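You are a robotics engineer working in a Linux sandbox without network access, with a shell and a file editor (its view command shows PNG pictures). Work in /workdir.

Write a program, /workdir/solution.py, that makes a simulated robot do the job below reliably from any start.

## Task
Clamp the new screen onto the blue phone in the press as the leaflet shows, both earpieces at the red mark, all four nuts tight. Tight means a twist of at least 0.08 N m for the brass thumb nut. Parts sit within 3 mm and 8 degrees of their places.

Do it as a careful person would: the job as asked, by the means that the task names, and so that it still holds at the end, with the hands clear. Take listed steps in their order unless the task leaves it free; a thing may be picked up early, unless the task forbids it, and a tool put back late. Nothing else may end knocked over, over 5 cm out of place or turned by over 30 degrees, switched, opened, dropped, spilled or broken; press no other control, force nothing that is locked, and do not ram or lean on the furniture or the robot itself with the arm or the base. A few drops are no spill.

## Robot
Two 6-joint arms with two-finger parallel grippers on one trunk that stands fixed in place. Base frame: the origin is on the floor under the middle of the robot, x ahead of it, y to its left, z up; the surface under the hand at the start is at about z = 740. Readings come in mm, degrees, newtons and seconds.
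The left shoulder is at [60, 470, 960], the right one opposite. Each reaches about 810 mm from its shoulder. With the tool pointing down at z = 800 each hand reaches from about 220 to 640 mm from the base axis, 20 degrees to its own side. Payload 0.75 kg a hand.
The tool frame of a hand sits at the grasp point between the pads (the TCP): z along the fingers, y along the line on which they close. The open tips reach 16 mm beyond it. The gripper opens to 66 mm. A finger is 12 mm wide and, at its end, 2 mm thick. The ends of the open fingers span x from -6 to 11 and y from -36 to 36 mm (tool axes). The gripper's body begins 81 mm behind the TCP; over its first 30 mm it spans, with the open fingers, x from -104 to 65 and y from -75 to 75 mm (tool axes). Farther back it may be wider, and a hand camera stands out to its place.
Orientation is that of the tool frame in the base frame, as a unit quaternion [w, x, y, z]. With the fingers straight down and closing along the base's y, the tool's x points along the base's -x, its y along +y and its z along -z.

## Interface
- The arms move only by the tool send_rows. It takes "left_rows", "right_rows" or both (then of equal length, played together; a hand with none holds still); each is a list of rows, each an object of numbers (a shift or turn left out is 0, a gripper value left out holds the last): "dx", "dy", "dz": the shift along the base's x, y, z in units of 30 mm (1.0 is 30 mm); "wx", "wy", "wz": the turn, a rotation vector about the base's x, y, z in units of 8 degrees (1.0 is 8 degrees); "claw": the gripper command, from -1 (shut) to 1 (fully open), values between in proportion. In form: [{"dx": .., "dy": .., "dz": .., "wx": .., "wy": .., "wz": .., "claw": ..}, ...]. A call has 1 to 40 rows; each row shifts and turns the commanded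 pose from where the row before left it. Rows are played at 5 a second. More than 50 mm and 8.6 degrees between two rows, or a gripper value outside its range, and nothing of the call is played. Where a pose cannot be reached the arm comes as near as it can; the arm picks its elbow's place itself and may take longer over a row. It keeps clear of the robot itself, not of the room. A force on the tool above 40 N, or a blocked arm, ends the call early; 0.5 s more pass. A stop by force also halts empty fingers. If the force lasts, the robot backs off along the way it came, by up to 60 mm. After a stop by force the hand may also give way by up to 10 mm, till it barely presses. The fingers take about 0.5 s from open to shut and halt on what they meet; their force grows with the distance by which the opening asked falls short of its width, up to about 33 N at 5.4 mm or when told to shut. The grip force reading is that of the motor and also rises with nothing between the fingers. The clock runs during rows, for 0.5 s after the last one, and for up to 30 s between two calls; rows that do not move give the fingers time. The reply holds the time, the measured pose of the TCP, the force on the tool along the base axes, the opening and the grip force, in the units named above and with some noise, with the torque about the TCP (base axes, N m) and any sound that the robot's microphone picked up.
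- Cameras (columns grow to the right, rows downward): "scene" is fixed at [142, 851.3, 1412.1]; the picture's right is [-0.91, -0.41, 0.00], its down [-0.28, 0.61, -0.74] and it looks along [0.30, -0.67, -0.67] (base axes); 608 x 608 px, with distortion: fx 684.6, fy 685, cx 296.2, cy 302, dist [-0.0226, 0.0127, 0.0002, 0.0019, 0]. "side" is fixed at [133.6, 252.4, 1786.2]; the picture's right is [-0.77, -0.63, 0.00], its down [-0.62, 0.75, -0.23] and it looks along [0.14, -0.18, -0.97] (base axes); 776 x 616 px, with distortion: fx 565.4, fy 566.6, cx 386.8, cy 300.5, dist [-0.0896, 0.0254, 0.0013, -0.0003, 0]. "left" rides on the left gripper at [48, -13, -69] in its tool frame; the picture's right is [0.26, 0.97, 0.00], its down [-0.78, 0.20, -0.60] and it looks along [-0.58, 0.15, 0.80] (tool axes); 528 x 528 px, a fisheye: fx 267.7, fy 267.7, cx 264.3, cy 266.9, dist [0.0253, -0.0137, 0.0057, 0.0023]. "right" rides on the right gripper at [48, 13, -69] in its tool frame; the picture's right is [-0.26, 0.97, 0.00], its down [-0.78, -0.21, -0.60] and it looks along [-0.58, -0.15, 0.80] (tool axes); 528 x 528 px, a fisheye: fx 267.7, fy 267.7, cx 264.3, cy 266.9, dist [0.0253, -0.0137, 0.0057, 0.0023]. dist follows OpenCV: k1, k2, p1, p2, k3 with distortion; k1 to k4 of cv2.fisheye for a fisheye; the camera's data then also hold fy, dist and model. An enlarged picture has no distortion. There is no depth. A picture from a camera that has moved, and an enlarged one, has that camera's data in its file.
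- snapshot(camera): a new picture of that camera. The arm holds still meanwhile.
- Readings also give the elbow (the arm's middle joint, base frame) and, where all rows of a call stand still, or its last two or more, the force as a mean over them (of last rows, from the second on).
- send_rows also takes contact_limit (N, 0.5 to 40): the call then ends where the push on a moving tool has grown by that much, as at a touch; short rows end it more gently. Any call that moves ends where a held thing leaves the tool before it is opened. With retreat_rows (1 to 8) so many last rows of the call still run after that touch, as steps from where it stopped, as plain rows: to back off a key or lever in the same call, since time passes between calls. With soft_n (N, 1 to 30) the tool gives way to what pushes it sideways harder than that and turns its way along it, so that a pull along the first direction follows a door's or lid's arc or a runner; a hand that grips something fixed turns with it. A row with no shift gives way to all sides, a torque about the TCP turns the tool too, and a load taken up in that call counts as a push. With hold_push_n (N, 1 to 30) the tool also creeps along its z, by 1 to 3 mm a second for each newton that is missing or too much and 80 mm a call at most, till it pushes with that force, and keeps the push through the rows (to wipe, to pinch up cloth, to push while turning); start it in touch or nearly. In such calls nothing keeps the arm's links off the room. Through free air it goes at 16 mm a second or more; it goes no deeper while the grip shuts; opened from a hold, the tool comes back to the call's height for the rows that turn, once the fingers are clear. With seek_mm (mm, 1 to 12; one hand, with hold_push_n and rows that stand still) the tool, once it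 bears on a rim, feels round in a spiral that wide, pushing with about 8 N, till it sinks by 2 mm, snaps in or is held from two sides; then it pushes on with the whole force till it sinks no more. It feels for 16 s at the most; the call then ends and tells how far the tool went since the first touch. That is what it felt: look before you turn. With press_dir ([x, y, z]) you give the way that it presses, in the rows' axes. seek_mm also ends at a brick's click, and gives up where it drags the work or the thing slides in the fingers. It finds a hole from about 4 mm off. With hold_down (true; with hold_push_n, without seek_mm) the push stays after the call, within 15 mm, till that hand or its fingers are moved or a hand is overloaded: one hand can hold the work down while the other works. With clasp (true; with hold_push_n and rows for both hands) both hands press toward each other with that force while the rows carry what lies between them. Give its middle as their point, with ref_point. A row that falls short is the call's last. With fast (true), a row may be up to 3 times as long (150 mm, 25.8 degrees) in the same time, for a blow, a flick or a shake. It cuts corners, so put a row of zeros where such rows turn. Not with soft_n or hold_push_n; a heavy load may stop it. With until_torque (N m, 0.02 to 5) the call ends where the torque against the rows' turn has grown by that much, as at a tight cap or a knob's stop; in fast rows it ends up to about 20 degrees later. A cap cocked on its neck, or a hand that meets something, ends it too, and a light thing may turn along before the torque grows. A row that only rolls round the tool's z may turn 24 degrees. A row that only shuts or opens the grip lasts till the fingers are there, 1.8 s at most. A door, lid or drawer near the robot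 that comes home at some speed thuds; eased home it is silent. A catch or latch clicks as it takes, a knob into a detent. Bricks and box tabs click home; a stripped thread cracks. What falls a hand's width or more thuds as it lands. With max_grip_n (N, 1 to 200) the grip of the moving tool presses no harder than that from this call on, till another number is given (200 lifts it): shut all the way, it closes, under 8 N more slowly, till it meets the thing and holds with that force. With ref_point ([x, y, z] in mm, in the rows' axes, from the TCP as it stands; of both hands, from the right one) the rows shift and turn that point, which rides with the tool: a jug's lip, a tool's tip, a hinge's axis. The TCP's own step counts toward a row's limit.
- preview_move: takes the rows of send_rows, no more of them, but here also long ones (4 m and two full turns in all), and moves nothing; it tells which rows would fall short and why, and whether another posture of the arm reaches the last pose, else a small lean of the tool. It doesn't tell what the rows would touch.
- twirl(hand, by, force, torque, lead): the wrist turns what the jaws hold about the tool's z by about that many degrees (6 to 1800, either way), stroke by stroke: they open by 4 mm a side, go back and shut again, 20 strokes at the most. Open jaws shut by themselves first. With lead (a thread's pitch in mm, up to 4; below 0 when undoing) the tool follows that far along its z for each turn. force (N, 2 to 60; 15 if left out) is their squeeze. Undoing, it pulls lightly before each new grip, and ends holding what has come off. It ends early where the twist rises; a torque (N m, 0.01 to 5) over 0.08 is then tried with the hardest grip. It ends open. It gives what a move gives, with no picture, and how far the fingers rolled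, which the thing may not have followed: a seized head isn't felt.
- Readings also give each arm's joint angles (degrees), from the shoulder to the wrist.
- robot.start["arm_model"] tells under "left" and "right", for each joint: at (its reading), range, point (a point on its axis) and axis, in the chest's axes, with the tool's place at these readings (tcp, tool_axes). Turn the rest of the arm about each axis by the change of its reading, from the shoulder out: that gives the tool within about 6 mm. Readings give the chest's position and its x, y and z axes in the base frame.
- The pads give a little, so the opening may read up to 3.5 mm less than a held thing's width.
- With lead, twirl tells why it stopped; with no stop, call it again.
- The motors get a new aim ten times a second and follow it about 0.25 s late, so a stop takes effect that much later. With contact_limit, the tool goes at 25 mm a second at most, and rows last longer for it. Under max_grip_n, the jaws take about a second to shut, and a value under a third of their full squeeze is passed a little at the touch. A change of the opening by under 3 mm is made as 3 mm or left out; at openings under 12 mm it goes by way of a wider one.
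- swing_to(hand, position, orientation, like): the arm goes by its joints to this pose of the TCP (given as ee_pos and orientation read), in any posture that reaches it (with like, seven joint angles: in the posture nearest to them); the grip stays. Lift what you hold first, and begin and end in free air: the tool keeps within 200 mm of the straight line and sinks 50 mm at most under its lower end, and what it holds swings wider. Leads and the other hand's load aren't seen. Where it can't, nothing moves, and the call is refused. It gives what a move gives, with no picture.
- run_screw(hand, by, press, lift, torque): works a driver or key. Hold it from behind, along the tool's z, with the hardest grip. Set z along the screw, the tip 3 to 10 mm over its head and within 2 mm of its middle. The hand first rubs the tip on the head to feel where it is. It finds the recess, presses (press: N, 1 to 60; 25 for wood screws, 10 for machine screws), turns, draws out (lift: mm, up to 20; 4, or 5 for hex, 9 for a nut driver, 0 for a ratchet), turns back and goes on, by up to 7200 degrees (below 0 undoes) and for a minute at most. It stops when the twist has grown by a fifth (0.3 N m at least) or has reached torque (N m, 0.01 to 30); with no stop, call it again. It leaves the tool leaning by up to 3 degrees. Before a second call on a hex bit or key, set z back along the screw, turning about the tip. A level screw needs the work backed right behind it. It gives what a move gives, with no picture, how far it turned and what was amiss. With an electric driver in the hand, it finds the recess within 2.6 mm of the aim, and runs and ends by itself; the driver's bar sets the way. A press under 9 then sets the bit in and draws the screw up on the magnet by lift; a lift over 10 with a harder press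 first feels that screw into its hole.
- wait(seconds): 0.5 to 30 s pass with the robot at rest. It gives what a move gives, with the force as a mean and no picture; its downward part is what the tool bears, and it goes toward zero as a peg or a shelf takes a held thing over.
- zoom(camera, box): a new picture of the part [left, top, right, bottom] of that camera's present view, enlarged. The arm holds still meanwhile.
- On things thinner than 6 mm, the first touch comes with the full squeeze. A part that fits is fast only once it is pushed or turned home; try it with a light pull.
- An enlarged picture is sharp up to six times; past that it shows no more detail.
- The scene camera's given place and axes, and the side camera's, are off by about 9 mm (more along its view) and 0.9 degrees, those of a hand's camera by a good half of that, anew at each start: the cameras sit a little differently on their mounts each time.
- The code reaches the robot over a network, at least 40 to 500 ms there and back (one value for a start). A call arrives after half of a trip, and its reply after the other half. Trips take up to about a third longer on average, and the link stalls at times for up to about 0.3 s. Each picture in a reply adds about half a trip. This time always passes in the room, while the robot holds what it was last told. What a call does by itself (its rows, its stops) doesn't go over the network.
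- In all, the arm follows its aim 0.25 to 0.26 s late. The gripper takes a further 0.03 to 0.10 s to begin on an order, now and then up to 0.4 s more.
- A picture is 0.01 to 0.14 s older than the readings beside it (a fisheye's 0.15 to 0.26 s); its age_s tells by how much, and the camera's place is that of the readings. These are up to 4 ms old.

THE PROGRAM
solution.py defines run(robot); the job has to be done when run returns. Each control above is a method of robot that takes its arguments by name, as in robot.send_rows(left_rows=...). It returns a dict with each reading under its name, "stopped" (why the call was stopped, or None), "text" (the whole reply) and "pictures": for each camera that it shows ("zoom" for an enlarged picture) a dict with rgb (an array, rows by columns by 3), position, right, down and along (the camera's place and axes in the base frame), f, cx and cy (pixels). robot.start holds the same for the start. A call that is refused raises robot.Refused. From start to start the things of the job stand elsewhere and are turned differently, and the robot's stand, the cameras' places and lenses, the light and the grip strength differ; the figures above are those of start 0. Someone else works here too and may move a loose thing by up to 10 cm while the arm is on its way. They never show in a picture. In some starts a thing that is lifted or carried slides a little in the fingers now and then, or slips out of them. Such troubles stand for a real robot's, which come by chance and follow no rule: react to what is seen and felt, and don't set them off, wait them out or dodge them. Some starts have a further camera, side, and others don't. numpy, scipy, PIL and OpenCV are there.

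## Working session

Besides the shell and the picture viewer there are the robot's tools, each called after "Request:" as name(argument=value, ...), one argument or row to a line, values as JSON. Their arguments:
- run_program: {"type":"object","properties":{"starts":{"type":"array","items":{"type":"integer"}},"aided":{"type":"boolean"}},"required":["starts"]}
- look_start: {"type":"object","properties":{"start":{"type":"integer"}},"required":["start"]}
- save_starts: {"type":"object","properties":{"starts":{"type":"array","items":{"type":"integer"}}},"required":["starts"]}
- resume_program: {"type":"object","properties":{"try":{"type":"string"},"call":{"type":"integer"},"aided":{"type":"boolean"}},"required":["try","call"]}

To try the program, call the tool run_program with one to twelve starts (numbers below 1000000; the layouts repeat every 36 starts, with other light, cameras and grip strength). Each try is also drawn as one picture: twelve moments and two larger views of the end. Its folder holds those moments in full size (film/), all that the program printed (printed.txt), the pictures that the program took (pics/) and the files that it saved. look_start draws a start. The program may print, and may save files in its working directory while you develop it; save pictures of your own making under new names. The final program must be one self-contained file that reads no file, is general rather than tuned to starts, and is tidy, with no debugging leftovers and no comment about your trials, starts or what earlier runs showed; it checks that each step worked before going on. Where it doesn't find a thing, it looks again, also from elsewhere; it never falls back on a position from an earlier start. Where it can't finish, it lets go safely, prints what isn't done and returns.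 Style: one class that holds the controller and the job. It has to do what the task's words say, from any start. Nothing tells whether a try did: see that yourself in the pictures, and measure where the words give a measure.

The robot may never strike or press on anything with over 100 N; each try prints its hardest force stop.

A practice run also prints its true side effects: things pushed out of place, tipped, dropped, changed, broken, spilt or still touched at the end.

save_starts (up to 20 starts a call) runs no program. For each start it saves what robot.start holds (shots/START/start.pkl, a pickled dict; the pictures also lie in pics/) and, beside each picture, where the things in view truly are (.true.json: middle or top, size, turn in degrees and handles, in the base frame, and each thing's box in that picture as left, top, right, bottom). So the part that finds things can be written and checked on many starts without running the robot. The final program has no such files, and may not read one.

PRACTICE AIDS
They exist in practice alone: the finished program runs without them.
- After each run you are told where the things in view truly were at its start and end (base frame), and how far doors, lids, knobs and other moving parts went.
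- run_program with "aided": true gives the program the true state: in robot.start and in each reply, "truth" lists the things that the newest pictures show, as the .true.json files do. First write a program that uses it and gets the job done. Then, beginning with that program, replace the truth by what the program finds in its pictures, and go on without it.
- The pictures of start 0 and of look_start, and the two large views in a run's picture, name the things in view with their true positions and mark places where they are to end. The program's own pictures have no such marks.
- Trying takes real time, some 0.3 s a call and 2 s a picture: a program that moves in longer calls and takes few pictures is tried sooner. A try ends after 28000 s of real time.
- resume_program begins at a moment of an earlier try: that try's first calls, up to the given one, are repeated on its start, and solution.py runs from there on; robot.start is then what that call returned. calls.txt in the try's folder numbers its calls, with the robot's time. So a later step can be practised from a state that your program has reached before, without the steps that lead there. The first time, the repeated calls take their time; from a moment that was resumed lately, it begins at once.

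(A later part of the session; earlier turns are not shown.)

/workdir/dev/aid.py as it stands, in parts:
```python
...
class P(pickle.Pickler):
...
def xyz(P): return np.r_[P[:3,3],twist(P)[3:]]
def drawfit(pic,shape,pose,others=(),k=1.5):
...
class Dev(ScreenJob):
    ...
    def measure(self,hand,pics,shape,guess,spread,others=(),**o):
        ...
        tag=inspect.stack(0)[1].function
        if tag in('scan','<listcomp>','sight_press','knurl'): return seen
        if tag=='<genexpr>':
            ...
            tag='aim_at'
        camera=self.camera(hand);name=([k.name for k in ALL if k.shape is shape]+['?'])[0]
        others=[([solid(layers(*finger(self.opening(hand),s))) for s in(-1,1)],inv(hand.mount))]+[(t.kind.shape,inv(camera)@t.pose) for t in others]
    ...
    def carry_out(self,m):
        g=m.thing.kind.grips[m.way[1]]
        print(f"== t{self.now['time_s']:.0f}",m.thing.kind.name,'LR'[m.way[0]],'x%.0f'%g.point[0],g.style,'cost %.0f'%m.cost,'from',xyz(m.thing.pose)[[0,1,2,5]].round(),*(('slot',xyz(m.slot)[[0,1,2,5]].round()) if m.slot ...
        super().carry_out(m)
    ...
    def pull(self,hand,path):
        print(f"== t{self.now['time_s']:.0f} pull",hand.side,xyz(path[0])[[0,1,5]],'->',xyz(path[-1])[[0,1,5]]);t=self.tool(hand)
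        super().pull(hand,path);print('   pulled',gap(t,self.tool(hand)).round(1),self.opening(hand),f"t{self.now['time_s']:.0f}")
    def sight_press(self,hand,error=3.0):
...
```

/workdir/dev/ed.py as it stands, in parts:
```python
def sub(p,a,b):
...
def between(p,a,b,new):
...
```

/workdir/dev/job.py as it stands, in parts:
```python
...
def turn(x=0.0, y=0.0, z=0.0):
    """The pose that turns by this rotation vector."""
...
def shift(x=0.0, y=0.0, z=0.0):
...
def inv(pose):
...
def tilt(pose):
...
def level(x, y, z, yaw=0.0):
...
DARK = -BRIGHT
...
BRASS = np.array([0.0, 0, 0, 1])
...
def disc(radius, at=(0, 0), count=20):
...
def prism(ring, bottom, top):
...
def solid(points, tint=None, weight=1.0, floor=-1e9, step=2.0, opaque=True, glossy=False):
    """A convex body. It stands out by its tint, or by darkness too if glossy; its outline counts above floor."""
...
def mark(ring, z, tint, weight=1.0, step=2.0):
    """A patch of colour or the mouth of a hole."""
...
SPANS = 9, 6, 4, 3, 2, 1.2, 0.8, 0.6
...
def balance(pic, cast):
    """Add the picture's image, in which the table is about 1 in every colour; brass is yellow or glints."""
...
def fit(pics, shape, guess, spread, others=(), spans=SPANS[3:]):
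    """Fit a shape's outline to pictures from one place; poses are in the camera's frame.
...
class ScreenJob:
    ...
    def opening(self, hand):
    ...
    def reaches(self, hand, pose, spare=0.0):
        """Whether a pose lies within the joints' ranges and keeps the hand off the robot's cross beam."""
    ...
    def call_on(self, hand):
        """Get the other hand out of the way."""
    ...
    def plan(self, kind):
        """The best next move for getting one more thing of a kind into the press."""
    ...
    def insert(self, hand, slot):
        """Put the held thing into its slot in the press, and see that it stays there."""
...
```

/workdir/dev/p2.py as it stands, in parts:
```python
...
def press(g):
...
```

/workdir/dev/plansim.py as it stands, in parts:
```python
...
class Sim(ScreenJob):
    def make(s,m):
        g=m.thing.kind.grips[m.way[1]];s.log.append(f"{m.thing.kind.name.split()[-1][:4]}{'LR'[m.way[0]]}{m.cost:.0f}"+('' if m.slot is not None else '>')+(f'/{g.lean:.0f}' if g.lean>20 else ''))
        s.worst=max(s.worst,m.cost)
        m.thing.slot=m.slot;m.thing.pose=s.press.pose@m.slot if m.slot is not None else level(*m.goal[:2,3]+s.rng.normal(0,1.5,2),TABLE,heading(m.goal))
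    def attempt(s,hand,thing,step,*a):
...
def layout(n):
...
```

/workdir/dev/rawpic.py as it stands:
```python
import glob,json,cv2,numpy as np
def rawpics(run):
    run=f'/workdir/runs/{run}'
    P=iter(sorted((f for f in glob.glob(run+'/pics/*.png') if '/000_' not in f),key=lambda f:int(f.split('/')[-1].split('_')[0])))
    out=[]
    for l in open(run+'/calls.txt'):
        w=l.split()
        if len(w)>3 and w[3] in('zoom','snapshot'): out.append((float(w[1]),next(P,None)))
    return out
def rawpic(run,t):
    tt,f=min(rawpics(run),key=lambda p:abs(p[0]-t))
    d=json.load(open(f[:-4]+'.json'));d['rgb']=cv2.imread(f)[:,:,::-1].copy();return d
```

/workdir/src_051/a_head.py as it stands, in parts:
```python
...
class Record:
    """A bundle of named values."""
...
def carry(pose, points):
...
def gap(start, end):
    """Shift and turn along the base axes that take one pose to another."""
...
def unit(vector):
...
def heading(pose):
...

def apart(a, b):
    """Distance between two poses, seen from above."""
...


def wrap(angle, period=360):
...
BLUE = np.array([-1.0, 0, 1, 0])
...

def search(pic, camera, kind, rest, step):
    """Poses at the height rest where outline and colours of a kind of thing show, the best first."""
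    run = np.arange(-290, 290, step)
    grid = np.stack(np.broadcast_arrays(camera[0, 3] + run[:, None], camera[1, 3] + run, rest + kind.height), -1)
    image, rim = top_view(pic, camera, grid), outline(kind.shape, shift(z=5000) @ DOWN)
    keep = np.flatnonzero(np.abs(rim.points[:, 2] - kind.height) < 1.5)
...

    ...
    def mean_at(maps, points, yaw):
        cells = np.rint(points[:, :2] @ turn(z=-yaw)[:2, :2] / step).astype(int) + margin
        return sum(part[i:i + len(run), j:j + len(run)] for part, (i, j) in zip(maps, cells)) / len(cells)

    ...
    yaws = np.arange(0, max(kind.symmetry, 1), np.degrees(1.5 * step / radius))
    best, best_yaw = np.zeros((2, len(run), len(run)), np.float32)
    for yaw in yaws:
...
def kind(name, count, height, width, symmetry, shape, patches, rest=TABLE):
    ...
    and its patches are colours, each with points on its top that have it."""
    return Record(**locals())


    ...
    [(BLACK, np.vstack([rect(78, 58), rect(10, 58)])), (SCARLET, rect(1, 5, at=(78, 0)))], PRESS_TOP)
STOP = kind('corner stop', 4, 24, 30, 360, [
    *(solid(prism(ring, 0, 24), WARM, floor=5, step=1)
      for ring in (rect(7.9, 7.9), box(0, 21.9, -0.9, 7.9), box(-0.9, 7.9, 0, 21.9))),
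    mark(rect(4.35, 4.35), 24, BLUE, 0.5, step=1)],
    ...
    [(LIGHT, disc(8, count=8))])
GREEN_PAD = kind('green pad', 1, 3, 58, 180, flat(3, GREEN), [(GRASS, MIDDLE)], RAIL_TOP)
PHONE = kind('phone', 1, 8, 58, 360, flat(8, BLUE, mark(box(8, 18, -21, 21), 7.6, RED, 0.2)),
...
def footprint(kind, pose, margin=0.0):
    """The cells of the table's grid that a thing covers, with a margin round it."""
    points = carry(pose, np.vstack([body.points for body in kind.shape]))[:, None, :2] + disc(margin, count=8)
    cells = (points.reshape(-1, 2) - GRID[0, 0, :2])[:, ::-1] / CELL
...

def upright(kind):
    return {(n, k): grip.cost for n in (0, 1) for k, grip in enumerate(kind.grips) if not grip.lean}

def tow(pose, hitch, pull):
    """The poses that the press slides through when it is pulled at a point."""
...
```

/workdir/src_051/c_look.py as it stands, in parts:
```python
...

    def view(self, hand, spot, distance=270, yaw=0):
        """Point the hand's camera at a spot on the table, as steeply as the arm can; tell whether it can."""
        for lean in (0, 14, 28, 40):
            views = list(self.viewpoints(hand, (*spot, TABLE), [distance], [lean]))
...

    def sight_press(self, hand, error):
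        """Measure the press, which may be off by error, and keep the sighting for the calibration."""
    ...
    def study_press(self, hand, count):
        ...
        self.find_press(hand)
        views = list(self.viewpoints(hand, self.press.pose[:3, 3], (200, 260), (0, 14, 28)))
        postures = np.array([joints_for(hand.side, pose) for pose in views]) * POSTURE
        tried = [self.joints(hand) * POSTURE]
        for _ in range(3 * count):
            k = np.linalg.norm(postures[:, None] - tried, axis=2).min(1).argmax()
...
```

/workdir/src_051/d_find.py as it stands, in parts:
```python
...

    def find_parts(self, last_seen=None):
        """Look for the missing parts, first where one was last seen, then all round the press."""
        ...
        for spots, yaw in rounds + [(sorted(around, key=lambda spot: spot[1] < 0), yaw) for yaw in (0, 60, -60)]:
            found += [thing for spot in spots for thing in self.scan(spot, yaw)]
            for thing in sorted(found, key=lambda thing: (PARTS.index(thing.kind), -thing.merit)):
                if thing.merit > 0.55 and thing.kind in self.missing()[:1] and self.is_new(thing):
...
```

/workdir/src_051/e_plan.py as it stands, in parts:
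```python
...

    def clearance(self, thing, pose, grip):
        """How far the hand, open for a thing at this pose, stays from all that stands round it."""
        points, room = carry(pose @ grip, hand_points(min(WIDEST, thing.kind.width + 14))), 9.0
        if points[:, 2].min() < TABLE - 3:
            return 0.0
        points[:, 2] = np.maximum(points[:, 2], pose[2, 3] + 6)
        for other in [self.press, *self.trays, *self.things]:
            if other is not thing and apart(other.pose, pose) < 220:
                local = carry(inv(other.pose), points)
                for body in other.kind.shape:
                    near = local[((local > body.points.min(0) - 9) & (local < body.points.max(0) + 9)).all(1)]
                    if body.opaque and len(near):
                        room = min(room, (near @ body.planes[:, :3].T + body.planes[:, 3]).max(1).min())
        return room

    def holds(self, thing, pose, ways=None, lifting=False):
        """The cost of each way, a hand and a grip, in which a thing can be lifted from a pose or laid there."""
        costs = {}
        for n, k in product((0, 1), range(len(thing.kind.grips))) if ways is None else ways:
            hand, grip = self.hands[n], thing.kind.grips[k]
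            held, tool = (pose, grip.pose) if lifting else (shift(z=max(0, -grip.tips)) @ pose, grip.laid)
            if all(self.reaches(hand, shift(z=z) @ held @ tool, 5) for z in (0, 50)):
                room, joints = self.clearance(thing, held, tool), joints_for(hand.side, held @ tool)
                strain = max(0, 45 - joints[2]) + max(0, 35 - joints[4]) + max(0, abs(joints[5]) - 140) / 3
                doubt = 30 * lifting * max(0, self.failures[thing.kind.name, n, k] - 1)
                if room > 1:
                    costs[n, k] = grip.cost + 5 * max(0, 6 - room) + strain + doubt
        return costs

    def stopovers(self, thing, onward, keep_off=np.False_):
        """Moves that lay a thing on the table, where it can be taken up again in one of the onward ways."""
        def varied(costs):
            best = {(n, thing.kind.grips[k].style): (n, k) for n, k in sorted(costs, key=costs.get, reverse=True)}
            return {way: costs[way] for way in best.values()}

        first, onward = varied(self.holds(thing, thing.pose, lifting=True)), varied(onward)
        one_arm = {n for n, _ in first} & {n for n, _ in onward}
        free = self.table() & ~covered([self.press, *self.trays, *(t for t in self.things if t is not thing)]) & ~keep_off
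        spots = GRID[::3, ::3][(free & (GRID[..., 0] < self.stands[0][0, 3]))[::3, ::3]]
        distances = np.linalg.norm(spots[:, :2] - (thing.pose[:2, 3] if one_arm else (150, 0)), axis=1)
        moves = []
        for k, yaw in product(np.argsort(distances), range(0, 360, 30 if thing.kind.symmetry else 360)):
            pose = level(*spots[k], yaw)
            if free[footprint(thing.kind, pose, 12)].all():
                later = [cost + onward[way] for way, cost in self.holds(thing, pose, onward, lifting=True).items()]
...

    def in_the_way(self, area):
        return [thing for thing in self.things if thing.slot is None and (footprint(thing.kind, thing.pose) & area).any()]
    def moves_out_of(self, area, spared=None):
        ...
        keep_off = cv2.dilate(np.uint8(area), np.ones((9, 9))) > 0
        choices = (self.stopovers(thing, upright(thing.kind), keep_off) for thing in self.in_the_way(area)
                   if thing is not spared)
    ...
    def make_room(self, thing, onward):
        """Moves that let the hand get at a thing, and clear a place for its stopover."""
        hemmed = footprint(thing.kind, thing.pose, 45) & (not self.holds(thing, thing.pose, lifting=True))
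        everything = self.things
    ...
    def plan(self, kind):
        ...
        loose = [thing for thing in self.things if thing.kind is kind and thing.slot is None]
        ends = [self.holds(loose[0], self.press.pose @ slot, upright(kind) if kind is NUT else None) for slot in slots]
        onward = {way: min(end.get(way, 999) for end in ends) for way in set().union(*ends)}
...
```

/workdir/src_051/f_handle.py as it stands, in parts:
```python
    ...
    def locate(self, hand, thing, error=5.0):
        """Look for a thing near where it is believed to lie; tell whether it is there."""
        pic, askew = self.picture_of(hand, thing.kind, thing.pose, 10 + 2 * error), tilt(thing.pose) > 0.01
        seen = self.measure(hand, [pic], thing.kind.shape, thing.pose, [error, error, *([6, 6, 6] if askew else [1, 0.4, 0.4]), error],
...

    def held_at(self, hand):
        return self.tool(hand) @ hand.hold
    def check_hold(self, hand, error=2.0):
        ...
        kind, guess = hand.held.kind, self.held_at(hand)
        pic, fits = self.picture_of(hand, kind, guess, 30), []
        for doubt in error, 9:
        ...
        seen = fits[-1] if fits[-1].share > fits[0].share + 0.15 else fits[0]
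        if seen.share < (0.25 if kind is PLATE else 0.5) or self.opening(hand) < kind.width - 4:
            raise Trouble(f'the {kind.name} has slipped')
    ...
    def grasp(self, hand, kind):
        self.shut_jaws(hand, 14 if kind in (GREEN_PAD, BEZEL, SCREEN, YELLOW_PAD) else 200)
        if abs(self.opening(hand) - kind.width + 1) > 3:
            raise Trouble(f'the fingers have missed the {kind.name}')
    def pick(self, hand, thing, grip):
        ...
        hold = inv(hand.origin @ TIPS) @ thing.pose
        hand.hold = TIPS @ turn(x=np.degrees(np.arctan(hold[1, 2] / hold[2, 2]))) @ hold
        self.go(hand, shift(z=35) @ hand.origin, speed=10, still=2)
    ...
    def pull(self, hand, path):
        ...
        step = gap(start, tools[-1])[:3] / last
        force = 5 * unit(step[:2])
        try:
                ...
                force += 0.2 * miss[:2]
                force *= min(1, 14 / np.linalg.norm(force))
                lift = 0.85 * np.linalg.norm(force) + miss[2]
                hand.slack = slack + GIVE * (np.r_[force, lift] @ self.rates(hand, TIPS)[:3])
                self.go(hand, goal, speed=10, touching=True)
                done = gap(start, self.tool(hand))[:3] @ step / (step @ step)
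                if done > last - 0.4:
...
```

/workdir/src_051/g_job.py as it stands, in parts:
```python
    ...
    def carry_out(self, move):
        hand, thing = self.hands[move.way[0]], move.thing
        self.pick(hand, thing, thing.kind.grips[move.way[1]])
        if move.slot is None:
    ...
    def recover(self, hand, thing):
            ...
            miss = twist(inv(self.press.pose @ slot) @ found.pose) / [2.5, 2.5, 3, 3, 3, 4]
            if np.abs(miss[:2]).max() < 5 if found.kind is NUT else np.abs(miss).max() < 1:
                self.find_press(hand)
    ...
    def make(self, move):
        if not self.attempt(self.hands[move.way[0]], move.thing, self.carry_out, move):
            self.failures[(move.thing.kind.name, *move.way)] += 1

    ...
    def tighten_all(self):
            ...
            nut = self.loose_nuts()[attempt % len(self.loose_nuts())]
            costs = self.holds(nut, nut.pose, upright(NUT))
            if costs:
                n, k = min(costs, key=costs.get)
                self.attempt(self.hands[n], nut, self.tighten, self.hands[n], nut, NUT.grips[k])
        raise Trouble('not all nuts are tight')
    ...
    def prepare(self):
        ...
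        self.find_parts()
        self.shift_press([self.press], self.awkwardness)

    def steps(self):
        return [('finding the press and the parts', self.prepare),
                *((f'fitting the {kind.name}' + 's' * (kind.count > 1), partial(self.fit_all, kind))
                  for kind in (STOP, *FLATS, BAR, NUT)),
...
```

```bash
cd /workdir; cat > /tmp/hub.py <<'E'
import sys;sys.path.insert(0,'/workdir/dev')
from aid import *
from rawpic import *
def shape(h,r):
    return [solid(prism(disc(11.7,count=36),h,14),BRASS,step=1),solid(prism(disc(r),0,h),BRASS,step=1),mark(disc(3.1),14,DARK,step=0.7),mark(disc(3.1),-0.02,DARK,step=0.7)]
def cam(d):
    C=np.eye(4);C[:3,:3]=np.array([d['right'],d['down'],d['along']]).T;C[:3,3]=d['position'];return C
ims=[]
for run,t,rest in[('051_start52',1736,'e'),('051_start52',1866,'e'),('051_start52',5093,'e'),('051_start52',1162,'u'),('051_start39',1365,'u'),('051_start52',1477,'u')]:
    d=rawpic(run,t);balance(d,np.ones(3));C=cam(d)
    m=d['image'][...,3]>0.12;v,u=np.argwhere(m).mean(0)
    ray=C[:3,:3]@[(u-d['cx'])/d['f'],(v-d['cy'])/d['f'],1];dist=(752-C[2,3])/ray[2] if t!=1477 else 95
    c=C[:3,3]+ray*dist
    best=None
    for yaw in range(0,360,30):
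        g=level(*c,yaw)@turn(y=90 if rest=='e' else 180)@shift(z=-8)
        s=fit([d],shape(4.5,6.5),inv(C)@g,[6,6,6,10,10,1],spans=SPANS[1:])
        if best is None or s.hits>best.hits: best=s
    r=[(round(fit([d],shape(h,r),best.pose,[2,2,2,3,3,1],spans=(1.2,.8,.6,.4)).share,2),h,r) for h in(3.5,4,4.5,5) for r in(6,6.5,7)]
    print(run,t,round(best.share,2),round(best.hits),xyz(C@best.pose).round(1),round(tilt(C@best.pose)),sorted(r)[::-1][:5])
    ims.append(drawfit(d,shape(4,6.5),fit([d],shape(4,6.5),best.pose,[2,2,2,3,3,1]).pose,k=1))
cv2.imwrite('/tmp/a.png',np.vstack([np.hstack(ims[:3]),np.hstack(ims[3:])]))
E
python3 /tmp/hub.py
```

```text
051_start52 1736 0.7 84 [407.1 -53.4 748.4  66.5  65.3 -70.6] 86 [(np.float64(0.79), 4.5, 7), (np.float64(0.78), 5, 7), (np.float64(0.78), 5, 6.5), (np.float64(0.76), 3.5, 7), (np.float64(0.75), 3.5, 6.5)]
051_start52 1866 0.79 98 [407.2 -53.  748.7  68.4  69.4 -68.3] 90 [(np.float64(0.88), 4, 7), (np.float64(0.83), 4, 6.5), (np.float64(0.82), 4, 6), (np.float64(0.8), 4.5, 7), (np.float64(0.79), 5, 7)]
051_start52 5093 0.32 42 [265.9  11.  723.2  21.8  93.1 -17. ] 95 [(np.float64(0.31), 4.5, 6), (np.float64(0.31), 4, 6), (np.float64(0.3), 4.5, 7), (np.float64(0.3), 4.5, 6.5), (np.float64(0.3), 4, 6.5)]
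051_start52 1162 0.37 48 [ 330.2  -50.4  747.3 -121.5   71.    44.5] 133 [(np.float64(0.42), 5, 6.5), (np.float64(0.42), 4.5, 6.5), (np.float64(0.4), 4.5, 7), (np.float64(0.38), 5, 7), (np.float64(0.38), 4, 7)]
051_start39 1365 0.43 56 [ 384.1  -26.4  727.9 -137.3    0.4  -46.4] 129 [(np.float64(0.42), 4.5, 7), (np.float64(0.4), 4, 7), (np.float64(0.39), 5, 7), (np.float64(0.39), 5, 6), (np.float64(0.39), 3.5, 7)]
051_start52 1477 0.77 93 [414.   53.2 844.   40.5 151.6 -23.4] 153 [(np.float64(0.67), 5, 7), (np.float64(0.67), 5, 6.5), (np.float64(0.67), 5, 6), (np.float64(0.66), 4.5, 7), (np.float64(0.66), 4.5, 6.5)]
```

View /tmp/a.png

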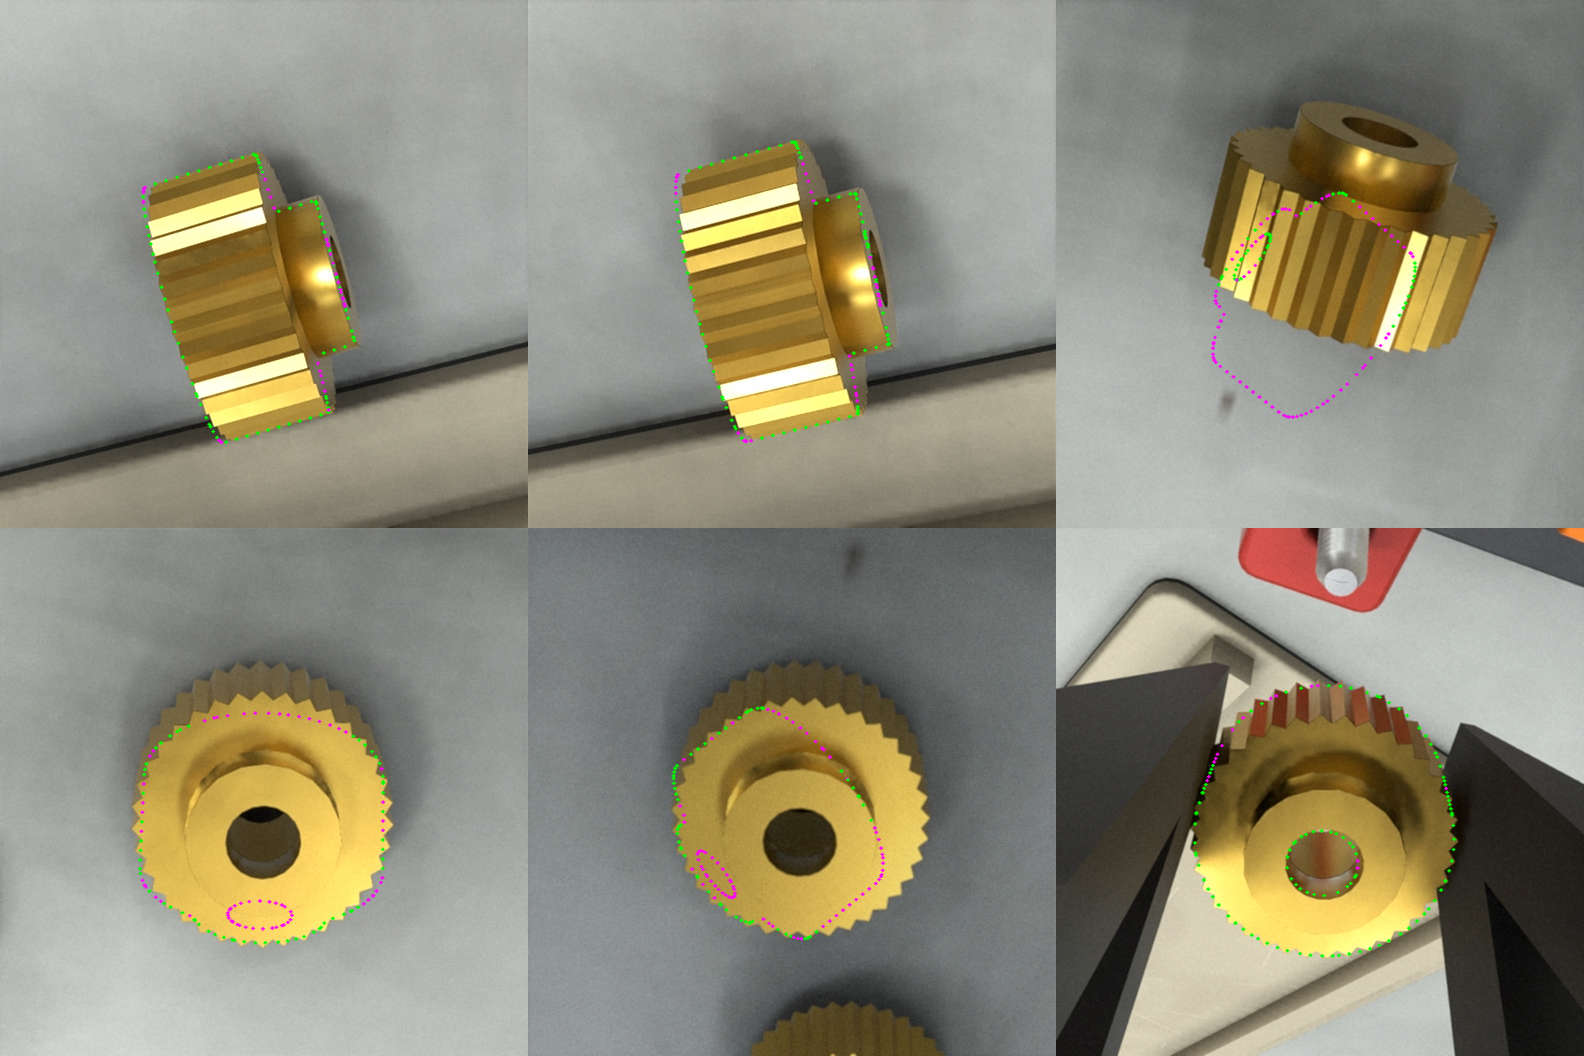

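```bash
cd /workdir; cat > /tmp/e1.py <<'E'
from ed import *
# ---- head
sub('a_head.py','''def apart(a, b):''','''def rotation(pose):
    return shift(*-pose[:3, 3]) @ pose


def apart(a, b):''')
sub('a_head.py','''def search(pic, camera, kind, rest, step):''','''def level_grid(middle, height, reach, step):
    run = np.arange(-reach, reach, step)
    return np.stack(np.broadcast_arrays(middle[0] + run[:, None], middle[1] + run, height), -1)


def shadow(shape, pose, eye, grid):
    """The cells of a level grid that a shape hides from an eye."""
    cells = np.zeros(grid.shape[:2], np.uint8)
    for body in shape:
        rays = carry(pose, body.points) - eye
        points = (eye + rays * (grid[0, 0, 2] - eye[2]) / rays[:, 2:] - grid[0, 0]) / (grid[1, 0, 0] - grid[0, 0, 0])
        cv2.fillConvexPoly(cells, cv2.convexHull(np.int32(np.rint(points[:, 1::-1]))), 1)
    return cells


def match(pic, camera, kind, point, others):
    """For each way that a small part can lie, its poses near a point that best cover a patch of its colour."""
    grid, eye = level_grid(point, point[2], 45, 0.5), camera[:3, 3]
    patch = np.float32(coloured(top_view(pic, camera, grid), kind.colour))
    for other in others:
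        patch *= 1 - shadow(other.kind.shape, other.pose, eye, grid)
    for rest in kind.rests:
        found = []
        for yaw in range(0, 360, 15 if kind.symmetry or abs(rest[2, 2]) < 0.9 else 360):
            inside = shadow(kind.whole, level(*point, yaw) @ rest, eye, grid)
            around = cv2.dilate(inside, np.ones((9, 9))) - inside
            score = cv2.filter2D(patch, -1, inside / inside.sum() - around / around.sum())
            cell = np.unravel_index(score.argmax(), score.shape)
            found.append(Record(score=score[cell], pose=level(*grid[cell], yaw) @ rest, rest=rest))
        yield from sorted(found, key=lambda guess: -guess.score)[:3]


def search(pic, camera, kind, rest, step):''')
sub('a_head.py','''    run = np.arange(-290, 290, step)
    grid = np.stack(np.broadcast_arrays(camera[0, 3] + run[:, None], camera[1, 3] + run, rest + kind.height), -1)
    image, rim''','''    grid = level_grid(camera[:2, 3], rest + kind.height, 290, step)
    image, rim''')
sub('a_head.py','part[i:i + len(run), j:j + len(run)]','part[i:i + len(grid), j:j + len(grid)]')
sub('a_head.py','np.zeros((2, len(run), len(run)), np.float32)','np.zeros((2, *grid.shape[:2]), np.float32)')
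sub('a_head.py','''    return Record(**locals())
''','''    return Record(**locals(), points=np.vstack([body.points for body in shape]), rests=[])


def resting(kind, orientation):
    """The pose in which a thing that is turned so lies on a level top, about the origin."""
    points = carry(orientation, kind.points)
    return shift(*-points[:, :2].mean(0), -points[:, 2].min()) @ orientation


def may_tumble(kind, colour, whole, orientations):
    """Give a small part the shape by which it is known any way up, and the other ways in which it can lie."""
    kind.colour, kind.whole = colour, whole
    kind.points = np.vstack([body.points for body in whole])
    kind.rests = [np.eye(4), *(resting(kind, orientation) for orientation in orientations)]


def tumbled(kind, pose):
    return bool(kind.rests) and tilt(pose) > 30


def shape_at(kind, pose):
    return kind.whole if tumbled(kind, pose) else kind.shape
''')
sub('a_head.py','''GRASS = ''','''BRONZE = (30, 70), (0.28, 1), (0.2, 9)
GRASS = ''')
sub('a_head.py','''STOP = kind('corner stop', 4, 24, 30, 360, [
    *(solid(prism(ring, 0, 24), WARM, floor=5, step=1)
      for ring in (rect(7.9, 7.9), box(0, 21.9, -0.9, 7.9), box(-0.9, 7.9, 0, 21.9))),''','''STOP_BLOCKS = [prism(ring, 0, 24) for ring in (rect(7.9, 7.9), box(0, 21.9, -0.9, 7.9), box(-0.9, 7.9, 0, 21.9))]
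STOP = kind('corner stop', 4, 24, 30, 360, [
    *(solid(block, WARM, floor=5, step=1) for block in STOP_BLOCKS),''')
sub('a_head.py','''GREEN_PAD = kind(''','''may_tumble(STOP, ((12, 40), (0.45, 1), (0.2, 9)),
           [*(solid(block, WARM, step=1) for block in STOP_BLOCKS),
            *(mark(rect(4.35, 4.35), z, BLUE, 0.5, step=1) for z in (-0.02, 24))],
           [turn(y=90) @ turn(z=-face) for face in (0, 45, 153.4, 180)])
may_tumble(NUT, BRONZE,
           [solid(prism(disc(11.7, count=36), 4, 14), BRASS, step=1), solid(prism(disc(6.6), 0, 4), BRASS, step=1),
            *(mark(disc(3.1), z, DARK, step=0.5) for z in (-0.02, 14))],
           [turn(y=angle) for angle in (38, 90, 180)])
GREEN_PAD = kind(''')
sub('a_head.py','''carry(pose, np.vstack([body.points for body in kind.shape]))[:, None, :2]''','''carry(pose, kind.points)[:, None, :2]''')
between('a_head.py','def upright(kind):','def tow(','''def turning_grips(kind, pose):
    """Ways to hold a tumbled part, with the jaws level and square to its axis.

    Each has a rest: how the part can be laid, nearest to upright, by leaning the tool otherwise.
    """
    along = np.degrees(np.arctan2(pose[1, 2], pose[0, 2]))
    for yaw, lean in product(along + np.arange(0, 360, 30 if tilt(pose) > 160 else 180), range(-49, 50, 7)):
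        turned = turn(z=-yaw) @ rotation(pose)
        points, tipped = carry(turned, kind.points), np.degrees(np.arctan2(turned[0, 2], turned[2, 2]))
        x, y, _ = (points.min(0) + points.max(0)) / 2
        tool = inv(turned) @ grip_at(x - lean / 20, y, points[:, 2].min() + 5.5, 0, lean)
        tip = next(tip for tip in (0, 90, -90, 180) if abs(wrap(lean - tipped + tip)) < 52)
        yield Record(pose=tool, laid=tool, tips=0, style=(round(yaw, -1), lean), cost=abs(lean) + abs(tip),
                     rest=resting(kind, turn(y=tip - tipped) @ turned))


''')
# ---- look
sub('c_look.py','''    def view(self, hand, spot, distance=270, yaw=0):
        """Point the hand's camera at a spot on the table, as steeply as the arm can; tell whether it can."""
        for lean in (0, 14, 28, 40):''','''    def view(self, hand, spot, distance=270, yaw=0, leans=(0, 14, 28, 40)):
        """Point the hand's camera at a spot on the table, at the first lean that the arm can; tell whether it can."""
        for lean in leans:''')
sub('c_look.py','''        views = list(self.viewpoints(hand, self.press.pose[:3, 3], (200, 260), (0, 14, 28)))
''','''        views = list(self.viewpoints(hand, self.press.pose[:3, 3], (200, 260), (0, 14, 28)))
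        if len(views) < 20:
            views += self.viewpoints(hand, self.press.pose[:3, 3], (200, 260, 320), (40, 50))
''')
# ---- find
sub('d_find.py','''    def find_parts(''','''    def inspect(self, thing, yaw):
        """Take a close, slanting look at what may be a fallen small part, to tell whether it is and how it lies."""
        kind, spot, hand = thing.kind, thing.pose[:2, 3], self.hands[int(thing.pose[1, 3] < 0)]
        thing.merit = 0.0
        self.call_on(hand)
        if not self.view(hand, spot, 210, yaw, (28, 40, 14)):
            return
        pic = self.close_up(hand, carry(rotation(thing.pose) @ inv(rotation(thing.pose)) @ thing.pose, prism(rect(30, 30), 0, 20)))
        camera, occupied = self.camera(hand), covered([self.press, *self.trays, *self.things])
        piled = (footprint(kind, level(*spot, TABLE), 10) & occupied).any()
        for height in (TABLE, RAIL_TOP, RAIL_TOP + 25, RAIL_TOP + 42)[:4 if piled else 1]:
            for guess in match(pic, camera, kind, np.r_[spot, height], self.all_of(kind)):
                free = height == TABLE and not (footprint(kind, guess.pose) & occupied).any()
                seen = self.measure(hand, [pic], kind.whole, guess.pose, [2, 2, 2, 3, 3, 3] if free else [4, 4, 4, 8, 8, 8],
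                                    self.neighbours(thing, guess.pose), spans=SPANS[4 if free else 3:])
                merit = 0.7 * seen.share + 0.3 * guess.score
                if merit > thing.merit:
                    base = seen.place @ inv(guess.rest)
                    thing.pose = level(*base[:2, 3], TABLE, heading(base)) @ guess.rest if free else seen.place
                    thing.merit, thing.eye = merit, camera[:3, 3]

    def find_parts(''')
sub('d_find.py','carry(rotation(thing.pose) @ inv(rotation(thing.pose)) @ thing.pose, prism(rect(30, 30), 0, 20))','thing.pose[:3, 3] + prism(rect(30, 30), 0, 20)')
sub('d_find.py','''            found += [thing for spot in spots for thing in self.scan(spot, yaw)]
''','''            fresh = [thing for spot in spots for thing in self.scan(spot, yaw)]
            found += self.sift(fresh, yaw) if self.trays and self.missing()[0].rests else fresh
''')
sub('d_find.py','''    def find_parts(''','''    def sift(self, finds, yaw):
        """The first of these finds that proves to be the missing small part."""
        tried = []
        for thing in sorted(finds, key=lambda thing: -thing.merit):
            if len(tried) < 4 and self.is_new(thing) and all(apart(thing.pose, pose) > 25 for pose in tried):
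                tried.append(thing.pose)
                self.inspect(thing, yaw)
                if thing.merit > 0.55 and self.is_new(thing):
                    return [thing]
        return []

    def find_parts(''')
# ---- plan
between('e_plan.py','    def clearance(','    def in_the_way(','''    def clearance(self, thing, pose, grip):
        """How far the hand, open for a thing at this pose, stays from the table and all that stands round it."""
        points, room = hand_points(min(WIDEST, thing.kind.width + 14)), 9.0
        margins = 0.07 * (TIP - points[:, 2]) - 3
        points = carry(pose @ grip, points)
        if (points[:, 2] < TABLE + margins).any():
            return 0.0
        underside = carry(pose, thing.kind.points)[:, 2].min() if tumbled(thing.kind, pose) else pose[2, 3]
        points[:, 2] = np.maximum(points[:, 2], underside + 6)
        for other in [self.press, *self.trays, *self.things]:
            if other is not thing and apart(other.pose, pose) < 220:
                local = carry(inv(other.pose), points)
                for body in other.kind.shape:
                    near = local[((local > body.points.min(0) - 9) & (local < body.points.max(0) + 9)).all(1)]
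                    if body.opaque and len(near):
                        room = min(room, (near @ body.planes[:, :3].T + body.planes[:, 3]).max(1).min())
        return room

    def upright(self, kind):
        return {(hand, grip): grip.cost for hand in self.hands for grip in kind.grips if not grip.lean}

    def holds(self, thing, pose, ways=None, lifting=False):
        """The cost of each way, a hand and a grip, in which a thing can be lifted from a pose or laid there."""
        costs = {}
        for hand, grip in product(self.hands, thing.kind.grips) if ways is None else ways:
            held, tool = (pose, grip.pose) if lifting else (shift(z=max(0, -grip.tips)) @ pose, grip.laid)
            if all(self.reaches(hand, shift(z=z) @ held @ tool, 5) for z in (0, 50)):
                room, joints = self.clearance(thing, held, tool), joints_for(hand.side, held @ tool)
                strain = max(0, 45 - joints[2]) + max(0, 35 - joints[4]) + max(0, abs(joints[5]) - 140) / 3
                doubt = 30 * lifting * max(0, self.failures[thing.kind.name, hand, grip.style] - 1)
                if room > 1:
                    costs[hand, grip] = grip.cost + 5 * max(0, 6 - room) + strain + doubt
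        return costs

    def lifts(self, thing, pose):
        """The cost of each way to lift a thing, however it lies."""
        grips = list(turning_grips(thing.kind, pose)) if tumbled(thing.kind, pose) else thing.kind.grips
        return self.holds(thing, pose, product(self.hands, grips), lifting=True)

    def free_places(self, thing, near, keep_off, rest, step):
        """Poses on the bare table with room for a thing, and their detours; the nearest to a point first."""
        others = [self.press, *self.trays, *(other for other in self.things if other is not thing)]
        free = self.table() & ~covered(others) & ~keep_off
        spots = GRID[::3, ::3][(free & (GRID[..., 0] < self.stands[0][0, 3]))[::3, ::3]]
        distances = np.linalg.norm(spots[:, :2] - near, axis=1)
        for k, yaw in product(np.argsort(distances), range(0, 360, step)):
            pose = level(*spots[k], yaw) @ rest
            if free[footprint(thing.kind, pose, 12)].all():
                yield pose, distances[k] - distances.min()

    def rightings(self, thing, keep_off):
        """Moves that stand a tumbled part upright, or else lay it where it can be turned further."""
        first, moves = self.lifts(thing, thing.pose), []
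        for way in sorted(first, key=first.get)[:6]:
            hand, grip = way
            places = islice(self.free_places(thing, (350, -200 * SIDE[hand.side]), keep_off, grip.rest, 30), 0, 1500, 5)
            options = ((pose, cost) for pose, _ in places for cost in self.holds(thing, pose, [way]).values())
            for pose, cost in islice(options, 16):
                later = min(self.lifts(thing, pose).values(), default=400)
                moves.append(Record(thing=thing, way=way, goal=pose, slot=None, cost=first[way] + cost + later))
        return moves

    def stopovers(self, thing, onward, keep_off=np.False_):
        """Moves that lay a thing on the table, where it can be taken up again in one of the onward ways."""
        def varied(costs):
            best = {(way[0], way[1].style): way for way in sorted(costs, key=costs.get, reverse=True)}
            return {way: costs[way] for way in best.values()}

        if tumbled(thing.kind, thing.pose):
            return self.rightings(thing, keep_off)
        first, onward, moves = varied(self.lifts(thing, thing.pose)), varied(onward), []
        one_arm = {hand for hand, _ in first} & {hand for hand, _ in onward}
        near, step = thing.pose[:2, 3] if one_arm else (150, 0), 30 if thing.kind.symmetry else 360
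        for pose, detour in self.free_places(thing, near, keep_off, np.eye(4), step) if first else ():
            later = [cost + onward[way] for way, cost in self.holds(thing, pose, onward, lifting=True).items()]
            moves += [Record(thing=thing, way=way, goal=pose, slot=None,
                             cost=40 + cost + first[way] + min(later) + detour / 20)
                      for way, cost in (self.holds(thing, pose, first) if later else {}).items()]
            if len(moves) > 300:
                break
        return moves

''')
sub('e_plan.py','self.stopovers(thing, upright(thing.kind), keep_off)','self.stopovers(thing, self.upright(thing.kind), keep_off)')
sub('e_plan.py','(not self.holds(thing, thing.pose, lifting=True))','(not self.lifts(thing, thing.pose))')
sub('e_plan.py','''        ends = [self.holds(loose[0], self.press.pose @ slot, upright(kind) if kind is NUT else None) for slot in slots]''','''        ways = self.upright(kind) if kind is NUT else None
        ends = [self.holds(loose[0], self.press.pose @ slot, ways) for slot in slots]''')
sub('e_plan.py','''        moves = []
        for thing in loose:
            starts = self.holds(thing, thing.pose, onward, lifting=True)
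            choice = len({n for n, _ in starts})''','''        fallen, moves = [thing for thing in loose if tumbled(kind, thing.pose)], []
        loose = fallen or loose
        for thing in () if fallen else loose:
            starts = self.holds(thing, thing.pose, onward, lifting=True)
            choice = len({hand for hand, _ in starts})''')
# ---- handle
sub('f_handle.py','carry(pose, np.vstack([body.points for body in kind.shape]))','carry(pose, kind.points)')
between('f_handle.py','        pic, askew = self.picture_of','    def held_at(','''        kind, pic = thing.kind, self.picture_of(hand, thing.kind, thing.pose, 10 + 2 * error)
        spread = [error, error, *([6, 6, 6] if tilt(thing.pose) > 0.01 else [1, 0.4, 0.4]), error]
        seen = self.measure(hand, [pic], shape_at(kind, thing.pose), thing.pose, spread,
                            self.neighbours(thing, thing.pose), spans=[span for span in SPANS if span <= error])
        if seen.share < (0.35 if kind is PRESS else 0.5):
            return False
        thing.pose = seen.place if tilt(seen.place) > 3 else level(*seen.place[:3, 3], heading(seen.place))
        return True

''')
between('f_handle.py','''        pic, fits = self.picture_of(hand, kind, guess, 30), []''','''        if seen.share < (0.25''','''        pic, fits = self.picture_of(hand, kind, guess, 30), {}
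        for doubt in error, 1, 9:
            lean = 0.7 if kind is NUT and doubt < 9 else 1.5 * doubt
            spread = [doubt, 1.5, doubt, 1, lean, 1] if kind in FLATS else [doubt, doubt, doubt, lean, lean, doubt]
            seen = self.measure(hand, [pic], shape_at(kind, hand.held.pose), guess, spread,
                                spans=[span for span in SPANS if span <= 1.5 * doubt])
            fits[seen] = seen.share - 0.02 * doubt
            if doubt == error and seen.share > 0.75:
                break
        seen = max(fits, key=fits.get)
''')
sub('f_handle.py','''        if abs(self.opening(hand) - kind.width + 1) > 3:''','''        if not -4 < self.opening(hand) - kind.width < (5 if kind is STOP else 2):''')
sub('f_handle.py','''turn(x=np.degrees(np.arctan(hold[1, 2] / hold[2, 2])))''','''turn(*np.degrees(hold[1, 2] * np.cross([0, 1, 0], hold[:3, 2])))''')
sub('f_handle.py','''                force *= min(1, 14 / np.linalg.norm(force))
''','''                force *= min(1, limit / np.linalg.norm(force))
''')
sub('f_handle.py','force = 5 * unit(step[:2])','force, limit = 5 * unit(step[:2]), 14')
sub('f_handle.py','''                done = gap(start''','''                limit = np.clip(limit + (27 - np.linalg.norm(self.now[hand.side + '_force'])) / 2, 2, 14)
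                done = gap(start''')
# ---- job
sub('g_job.py','''        hand, thing = self.hands[move.way[0]], move.thing
        self.pick(hand, thing, thing.kind.grips[move.way[1]])''','''        (hand, grip), thing = move.way, move.thing
        self.pick(hand, thing, grip)''')
sub('g_job.py','''            if np.abs(miss[:2]).max() < 5 if found.kind is NUT else np.abs(miss).max() < 1:''','''            if np.abs(miss[:2]).max() < 5 and tilt(found.pose) < 30 if found.kind is NUT else np.abs(miss).max() < 1:''')
sub('g_job.py','''        if not self.attempt(self.hands[move.way[0]], move.thing, self.carry_out, move):
            self.failures[(move.thing.kind.name, *move.way)] += 1''','''        hand, grip = move.way
        if not self.attempt(hand, move.thing, self.carry_out, move):
            self.failures[move.thing.kind.name, hand, grip.style] += 1''')
sub('g_job.py','''upright(NUT))
            if costs:
                n, k = min(costs, key=costs.get)
                self.attempt(self.hands[n], nut, self.tighten, self.hands[n], nut, NUT.grips[k])''','''self.upright(NUT))
            if costs:
                hand, grip = min(costs, key=costs.get)
                self.attempt(hand, nut, self.tighten, hand, nut, grip)''')
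sub('g_job.py','''        self.shift_press([self.press], self.awkwardness)
''','''        self.shift_press([self.press], self.awkwardness)
        for hand in self.hands if apart(self.press.pose, self.stands[0]) > 80 else ():
            self.call_on(hand)
            self.study_press(hand, 3)
''')
E
PYTHONPATH=dev python3 /tmp/e1.py && python3 dev/build.py && python3 - <<'E'
import re
s=open('/workdir/dev/aid.py').read()
s=s.replace("g=m.thing.kind.grips[m.way[1]]","g=m.way[1]").replace("'LR'[m.way[0]],'x%.0f'%g.point[0]","m.way[0].side[0].upper(),'tilt%.0f'%tilt(m.thing.pose)")
s=s.replace("if tag in('scan','<listcomp>','sight_press','knurl')","if tag in('scan','<listcomp>','sight_press','knurl','inspect')")
s=s.replace("if k.shape is shape]","if k.shape is shape or getattr(k,'whole',0) is shape]")
s=s.replace("    def sight_press(","""    def inspect(self,thing,yaw):
        before=Record(kind=thing.kind,pose=thing.pose,merit=thing.merit,eye=thing.eye,slot=None);self.zoomed=None
        super().inspect(thing,yaw)
        hand=self.hands[int(before.pose[1,3]<0)];Dev.n+=1
        print(f'  [{Dev.n}] t{self.now["time_s"]:.0f} inspect {before.merit:.2f}',xyz(before.pose)[:3].round(),f'-> {thing.merit:.2f}',xyz(thing.pose)[:3].round(),f'tilt {tilt(thing.pose):.0f}')
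        if self.zoomed is not None:
            os.makedirs('fits',exist_ok=True);im=drawfit(self.zoomed,thing.kind.whole,inv(self.camera(hand))@thing.pose)
            cv2.putText(im,f'{Dev.n} inspect {thing.merit:.2f} tilt {tilt(thing.pose):.0f}',(5,22),0,0.7,(0,255,255),2);cv2.imwrite(f'fits/{Dev.n:03d}.jpg',im)
            self.before=before;self.zoomed={k:v for k,v in self.zoomed.items() if k!='image'};P(open(f'i{Dev.n:03d}.pkl','wb')).dump({k:v for k,v in self.__dict__.items() if k!='robot' and not callable(v)})
        self.zoomed=None
    def close_up(self,*a,**k):
        pic=super().close_up(*a,**k)
        if inspect.stack(0)[1].function=='inspect': self.zoomed=pic
        return pic
    def go(self,hand,*a,**k):
        super().go(hand,*a,**k)
        if inspect.stack(0)[1].function=='pull': self.pull_log.append(np.round(self.now[hand.side+'_force']).astype(int).tolist())
    def sight_press(""")
s=s.replace("        super().pull(hand,path);print(","        self.pull_log=[]\n        try: super().pull(hand,path)\n        finally: print('   forces',*[','.join(map(str,f)) for f in self.pull_log])\n        print(")
open('/workdir/dev/aid.py','w').write(s)
s=open('/workdir/dev/plansim.py').read()
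s=s.replace("g=m.thing.kind.grips[m.way[1]]","g=m.way[1]").replace("{'LR'[m.way[0]]}","{m.way[0].side[0].upper()}").replace("(f'/{g.lean:.0f}' if g.lean>20 else '')","(f'/{g.lean:.0f}' if getattr(g,'lean',0)>20 else '')")
open('/workdir/dev/plansim.py','w').write(s)
E
cat dev/map.py | cut -c1-200 | head -30
```

```text
import sys;sys.path.insert(0,'/workdir/dev')
from aid import *
COL={'press':(60,60,60),'corner stop':(0,140,255),'clamp bar':(0,0,200),'thumb nut':(0,200,220),'green pad':(0,160,0),'phone':(220,100,0),'bezel':(255,255,255),'screen':(0,0,0),'yellow pad':(0,230,255
def draw(j,title='',extra=()):
    k=0.6;im=np.zeros((int(800*k),int(1200*k),3),np.uint8)
    t=j.table();im[:]=cv2.resize(np.where(t[::-1,::-1,None],(150,150,150),(90,70,70)).astype(np.uint8),im.shape[1::-1],interpolation=0)
    px=lambda p:np.int32(np.c_[600-p[:,1],800-p[:,0]]*k*16)
    for s in SHOULDER.values(): cv2.circle(im,tuple(int(v) for v in px(s[None])[0]),int(570*k*16),(255,0,255),1,cv2.LINE_AA,4)
    for t in [*j.trays,j.press,*j.things]:
        for b in t.kind.shape:
            if b.opaque: cv2.fillConvexPoly(im,cv2.convexHull(px(carry(t.pose,b.points))),COL[t.kind.name],cv2.LINE_AA,4)
        if t.kind in(PHONE,SCREEN,PRESS): cv2.circle(im,tuple(int(v) for v in px(carry(t.pose,[[54+24*(t.kind is PRESS),0,0]]))[0]),50,(0,0,255),-1,cv2.LINE_AA,4)
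    for kind,pose in extra: cv2.polylines(im,[cv2.convexHull(px(carry(pose,kind.shape[0].points)))],True,(0,255,0),1,cv2.LINE_AA,4)
    cv2.putText(im,title,(5,20),0,0.6,(255,255,255),2);return im
def offline(path):
    j=ScreenJob(Record(start={}));load(j,path);return j
if __name__=='__main__':
    cv2.imwrite('/tmp/a.png',np.hstack([draw(offline('/workdir/runs/'+p),p) for p in sys.argv[1:]]))
```

```bash
cd /workdir; sed -i 's|level(\*m.goal\[:2,3\]+s.rng.normal(0,1.5,2),TABLE,heading(m.goal))|shift(*s.rng.normal(0,1.5,2))@m.goal|' dev/plansim.py; cat > dev/rightsim.py <<'E'
import sys;sys.path.insert(0,'/workdir/dev')
from plansim import *
def two(n):
    j=layout(n%14);rng=np.random.default_rng(n);kind=[NUT,STOP][n%3==2];t=time.process_time()
    th=j.all_of(kind)[rng.integers(4)];r=rng.integers(1,len(kind.rests))
    th.pose=level(*th.pose[:2,3],TABLE,rng.uniform(0,360))@kind.rests[r];out=f'{n} {kind.name} rest {r} at {th.pose[:2,3].round()}:'
    for _ in range(6):
        if not tumbled(kind,th.pose): break
        try: m=j.plan(kind)
        except Trouble as e: out+=' FAIL';break
        h,g=m.way;a=m.thing.pose@g.pose;b=m.goal@g.pose
        out+=f" [{m.thing.kind.name[-4:]} {h.side[0]} {m.cost:.0f} lean {tilt(a@DOWN):.0f}>{tilt(b@DOWN):.0f} tips {(b@TIPS)[2,3]-TABLE:.1f} to {m.goal[:2,3].round()} tilt {tilt(m.goal):.0f}]"
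        j.make(m)
    return out+f' cpu {time.process_time()-t:.0f}'
if __name__=='__main__':
    from multiprocessing import Pool
    with Pool(2) as p:
        for r in p.imap(two,range(int(sys.argv[1]),int(sys.argv[2]))): print(r,flush=True)
E
OMP_NUM_THREADS=1 timeout 560 python3 dev/rightsim.py 0 24
```

```text
multiprocessing.pool.RemoteTraceback: 
"""
Traceback (most recent call last):
  File "/workdir/dev/rightsim.py", line 4, in two
    j=layout(n%14);rng=np.random.default_rng(n);kind=[NUT,STOP][n%3==2];t=time.process_time()
  File "/workdir/dev/plansim.py", line 21, in layout
    j.bare|=covered([j.press,*j.trays,*j.things],15)
            ~~~~~~~^^^^^^^^^^^^^^^^^^^^^^^^^^^^^^^^^
  File "/workdir/dev/job.py", line 590, in covered
    return np.any([footprint(thing.kind, thing.pose, margin) for thing in things], axis=0)
                   ~~~~~~~~~^^^^^^^^^^^^^^^^^^^^^^^^^^^^^^^^
  File "/workdir/dev/job.py", line 584, in footprint
    points = carry(pose, kind.points)[:, None, :2] + disc(margin, count=8)
                         ^^^^^^^^^^^
AttributeError: 'Record' object has no attribute 'points'
"""

The above exception was the direct cause of the following exception:

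Traceback (most recent call last):
  File "/workdir/dev/rightsim.py", line 18, in <module>
    for r in p.imap(two,range(int(sys.argv[1]),int(sys.argv[2]))): print(r,flush=True)
             ~~~~~~^^^^^^^^^^^^^^^^^^^^^^^^^^^^^^^^^^^^^^^^^^^^^^
AttributeError: 'Record' object has no attribute 'points'
```

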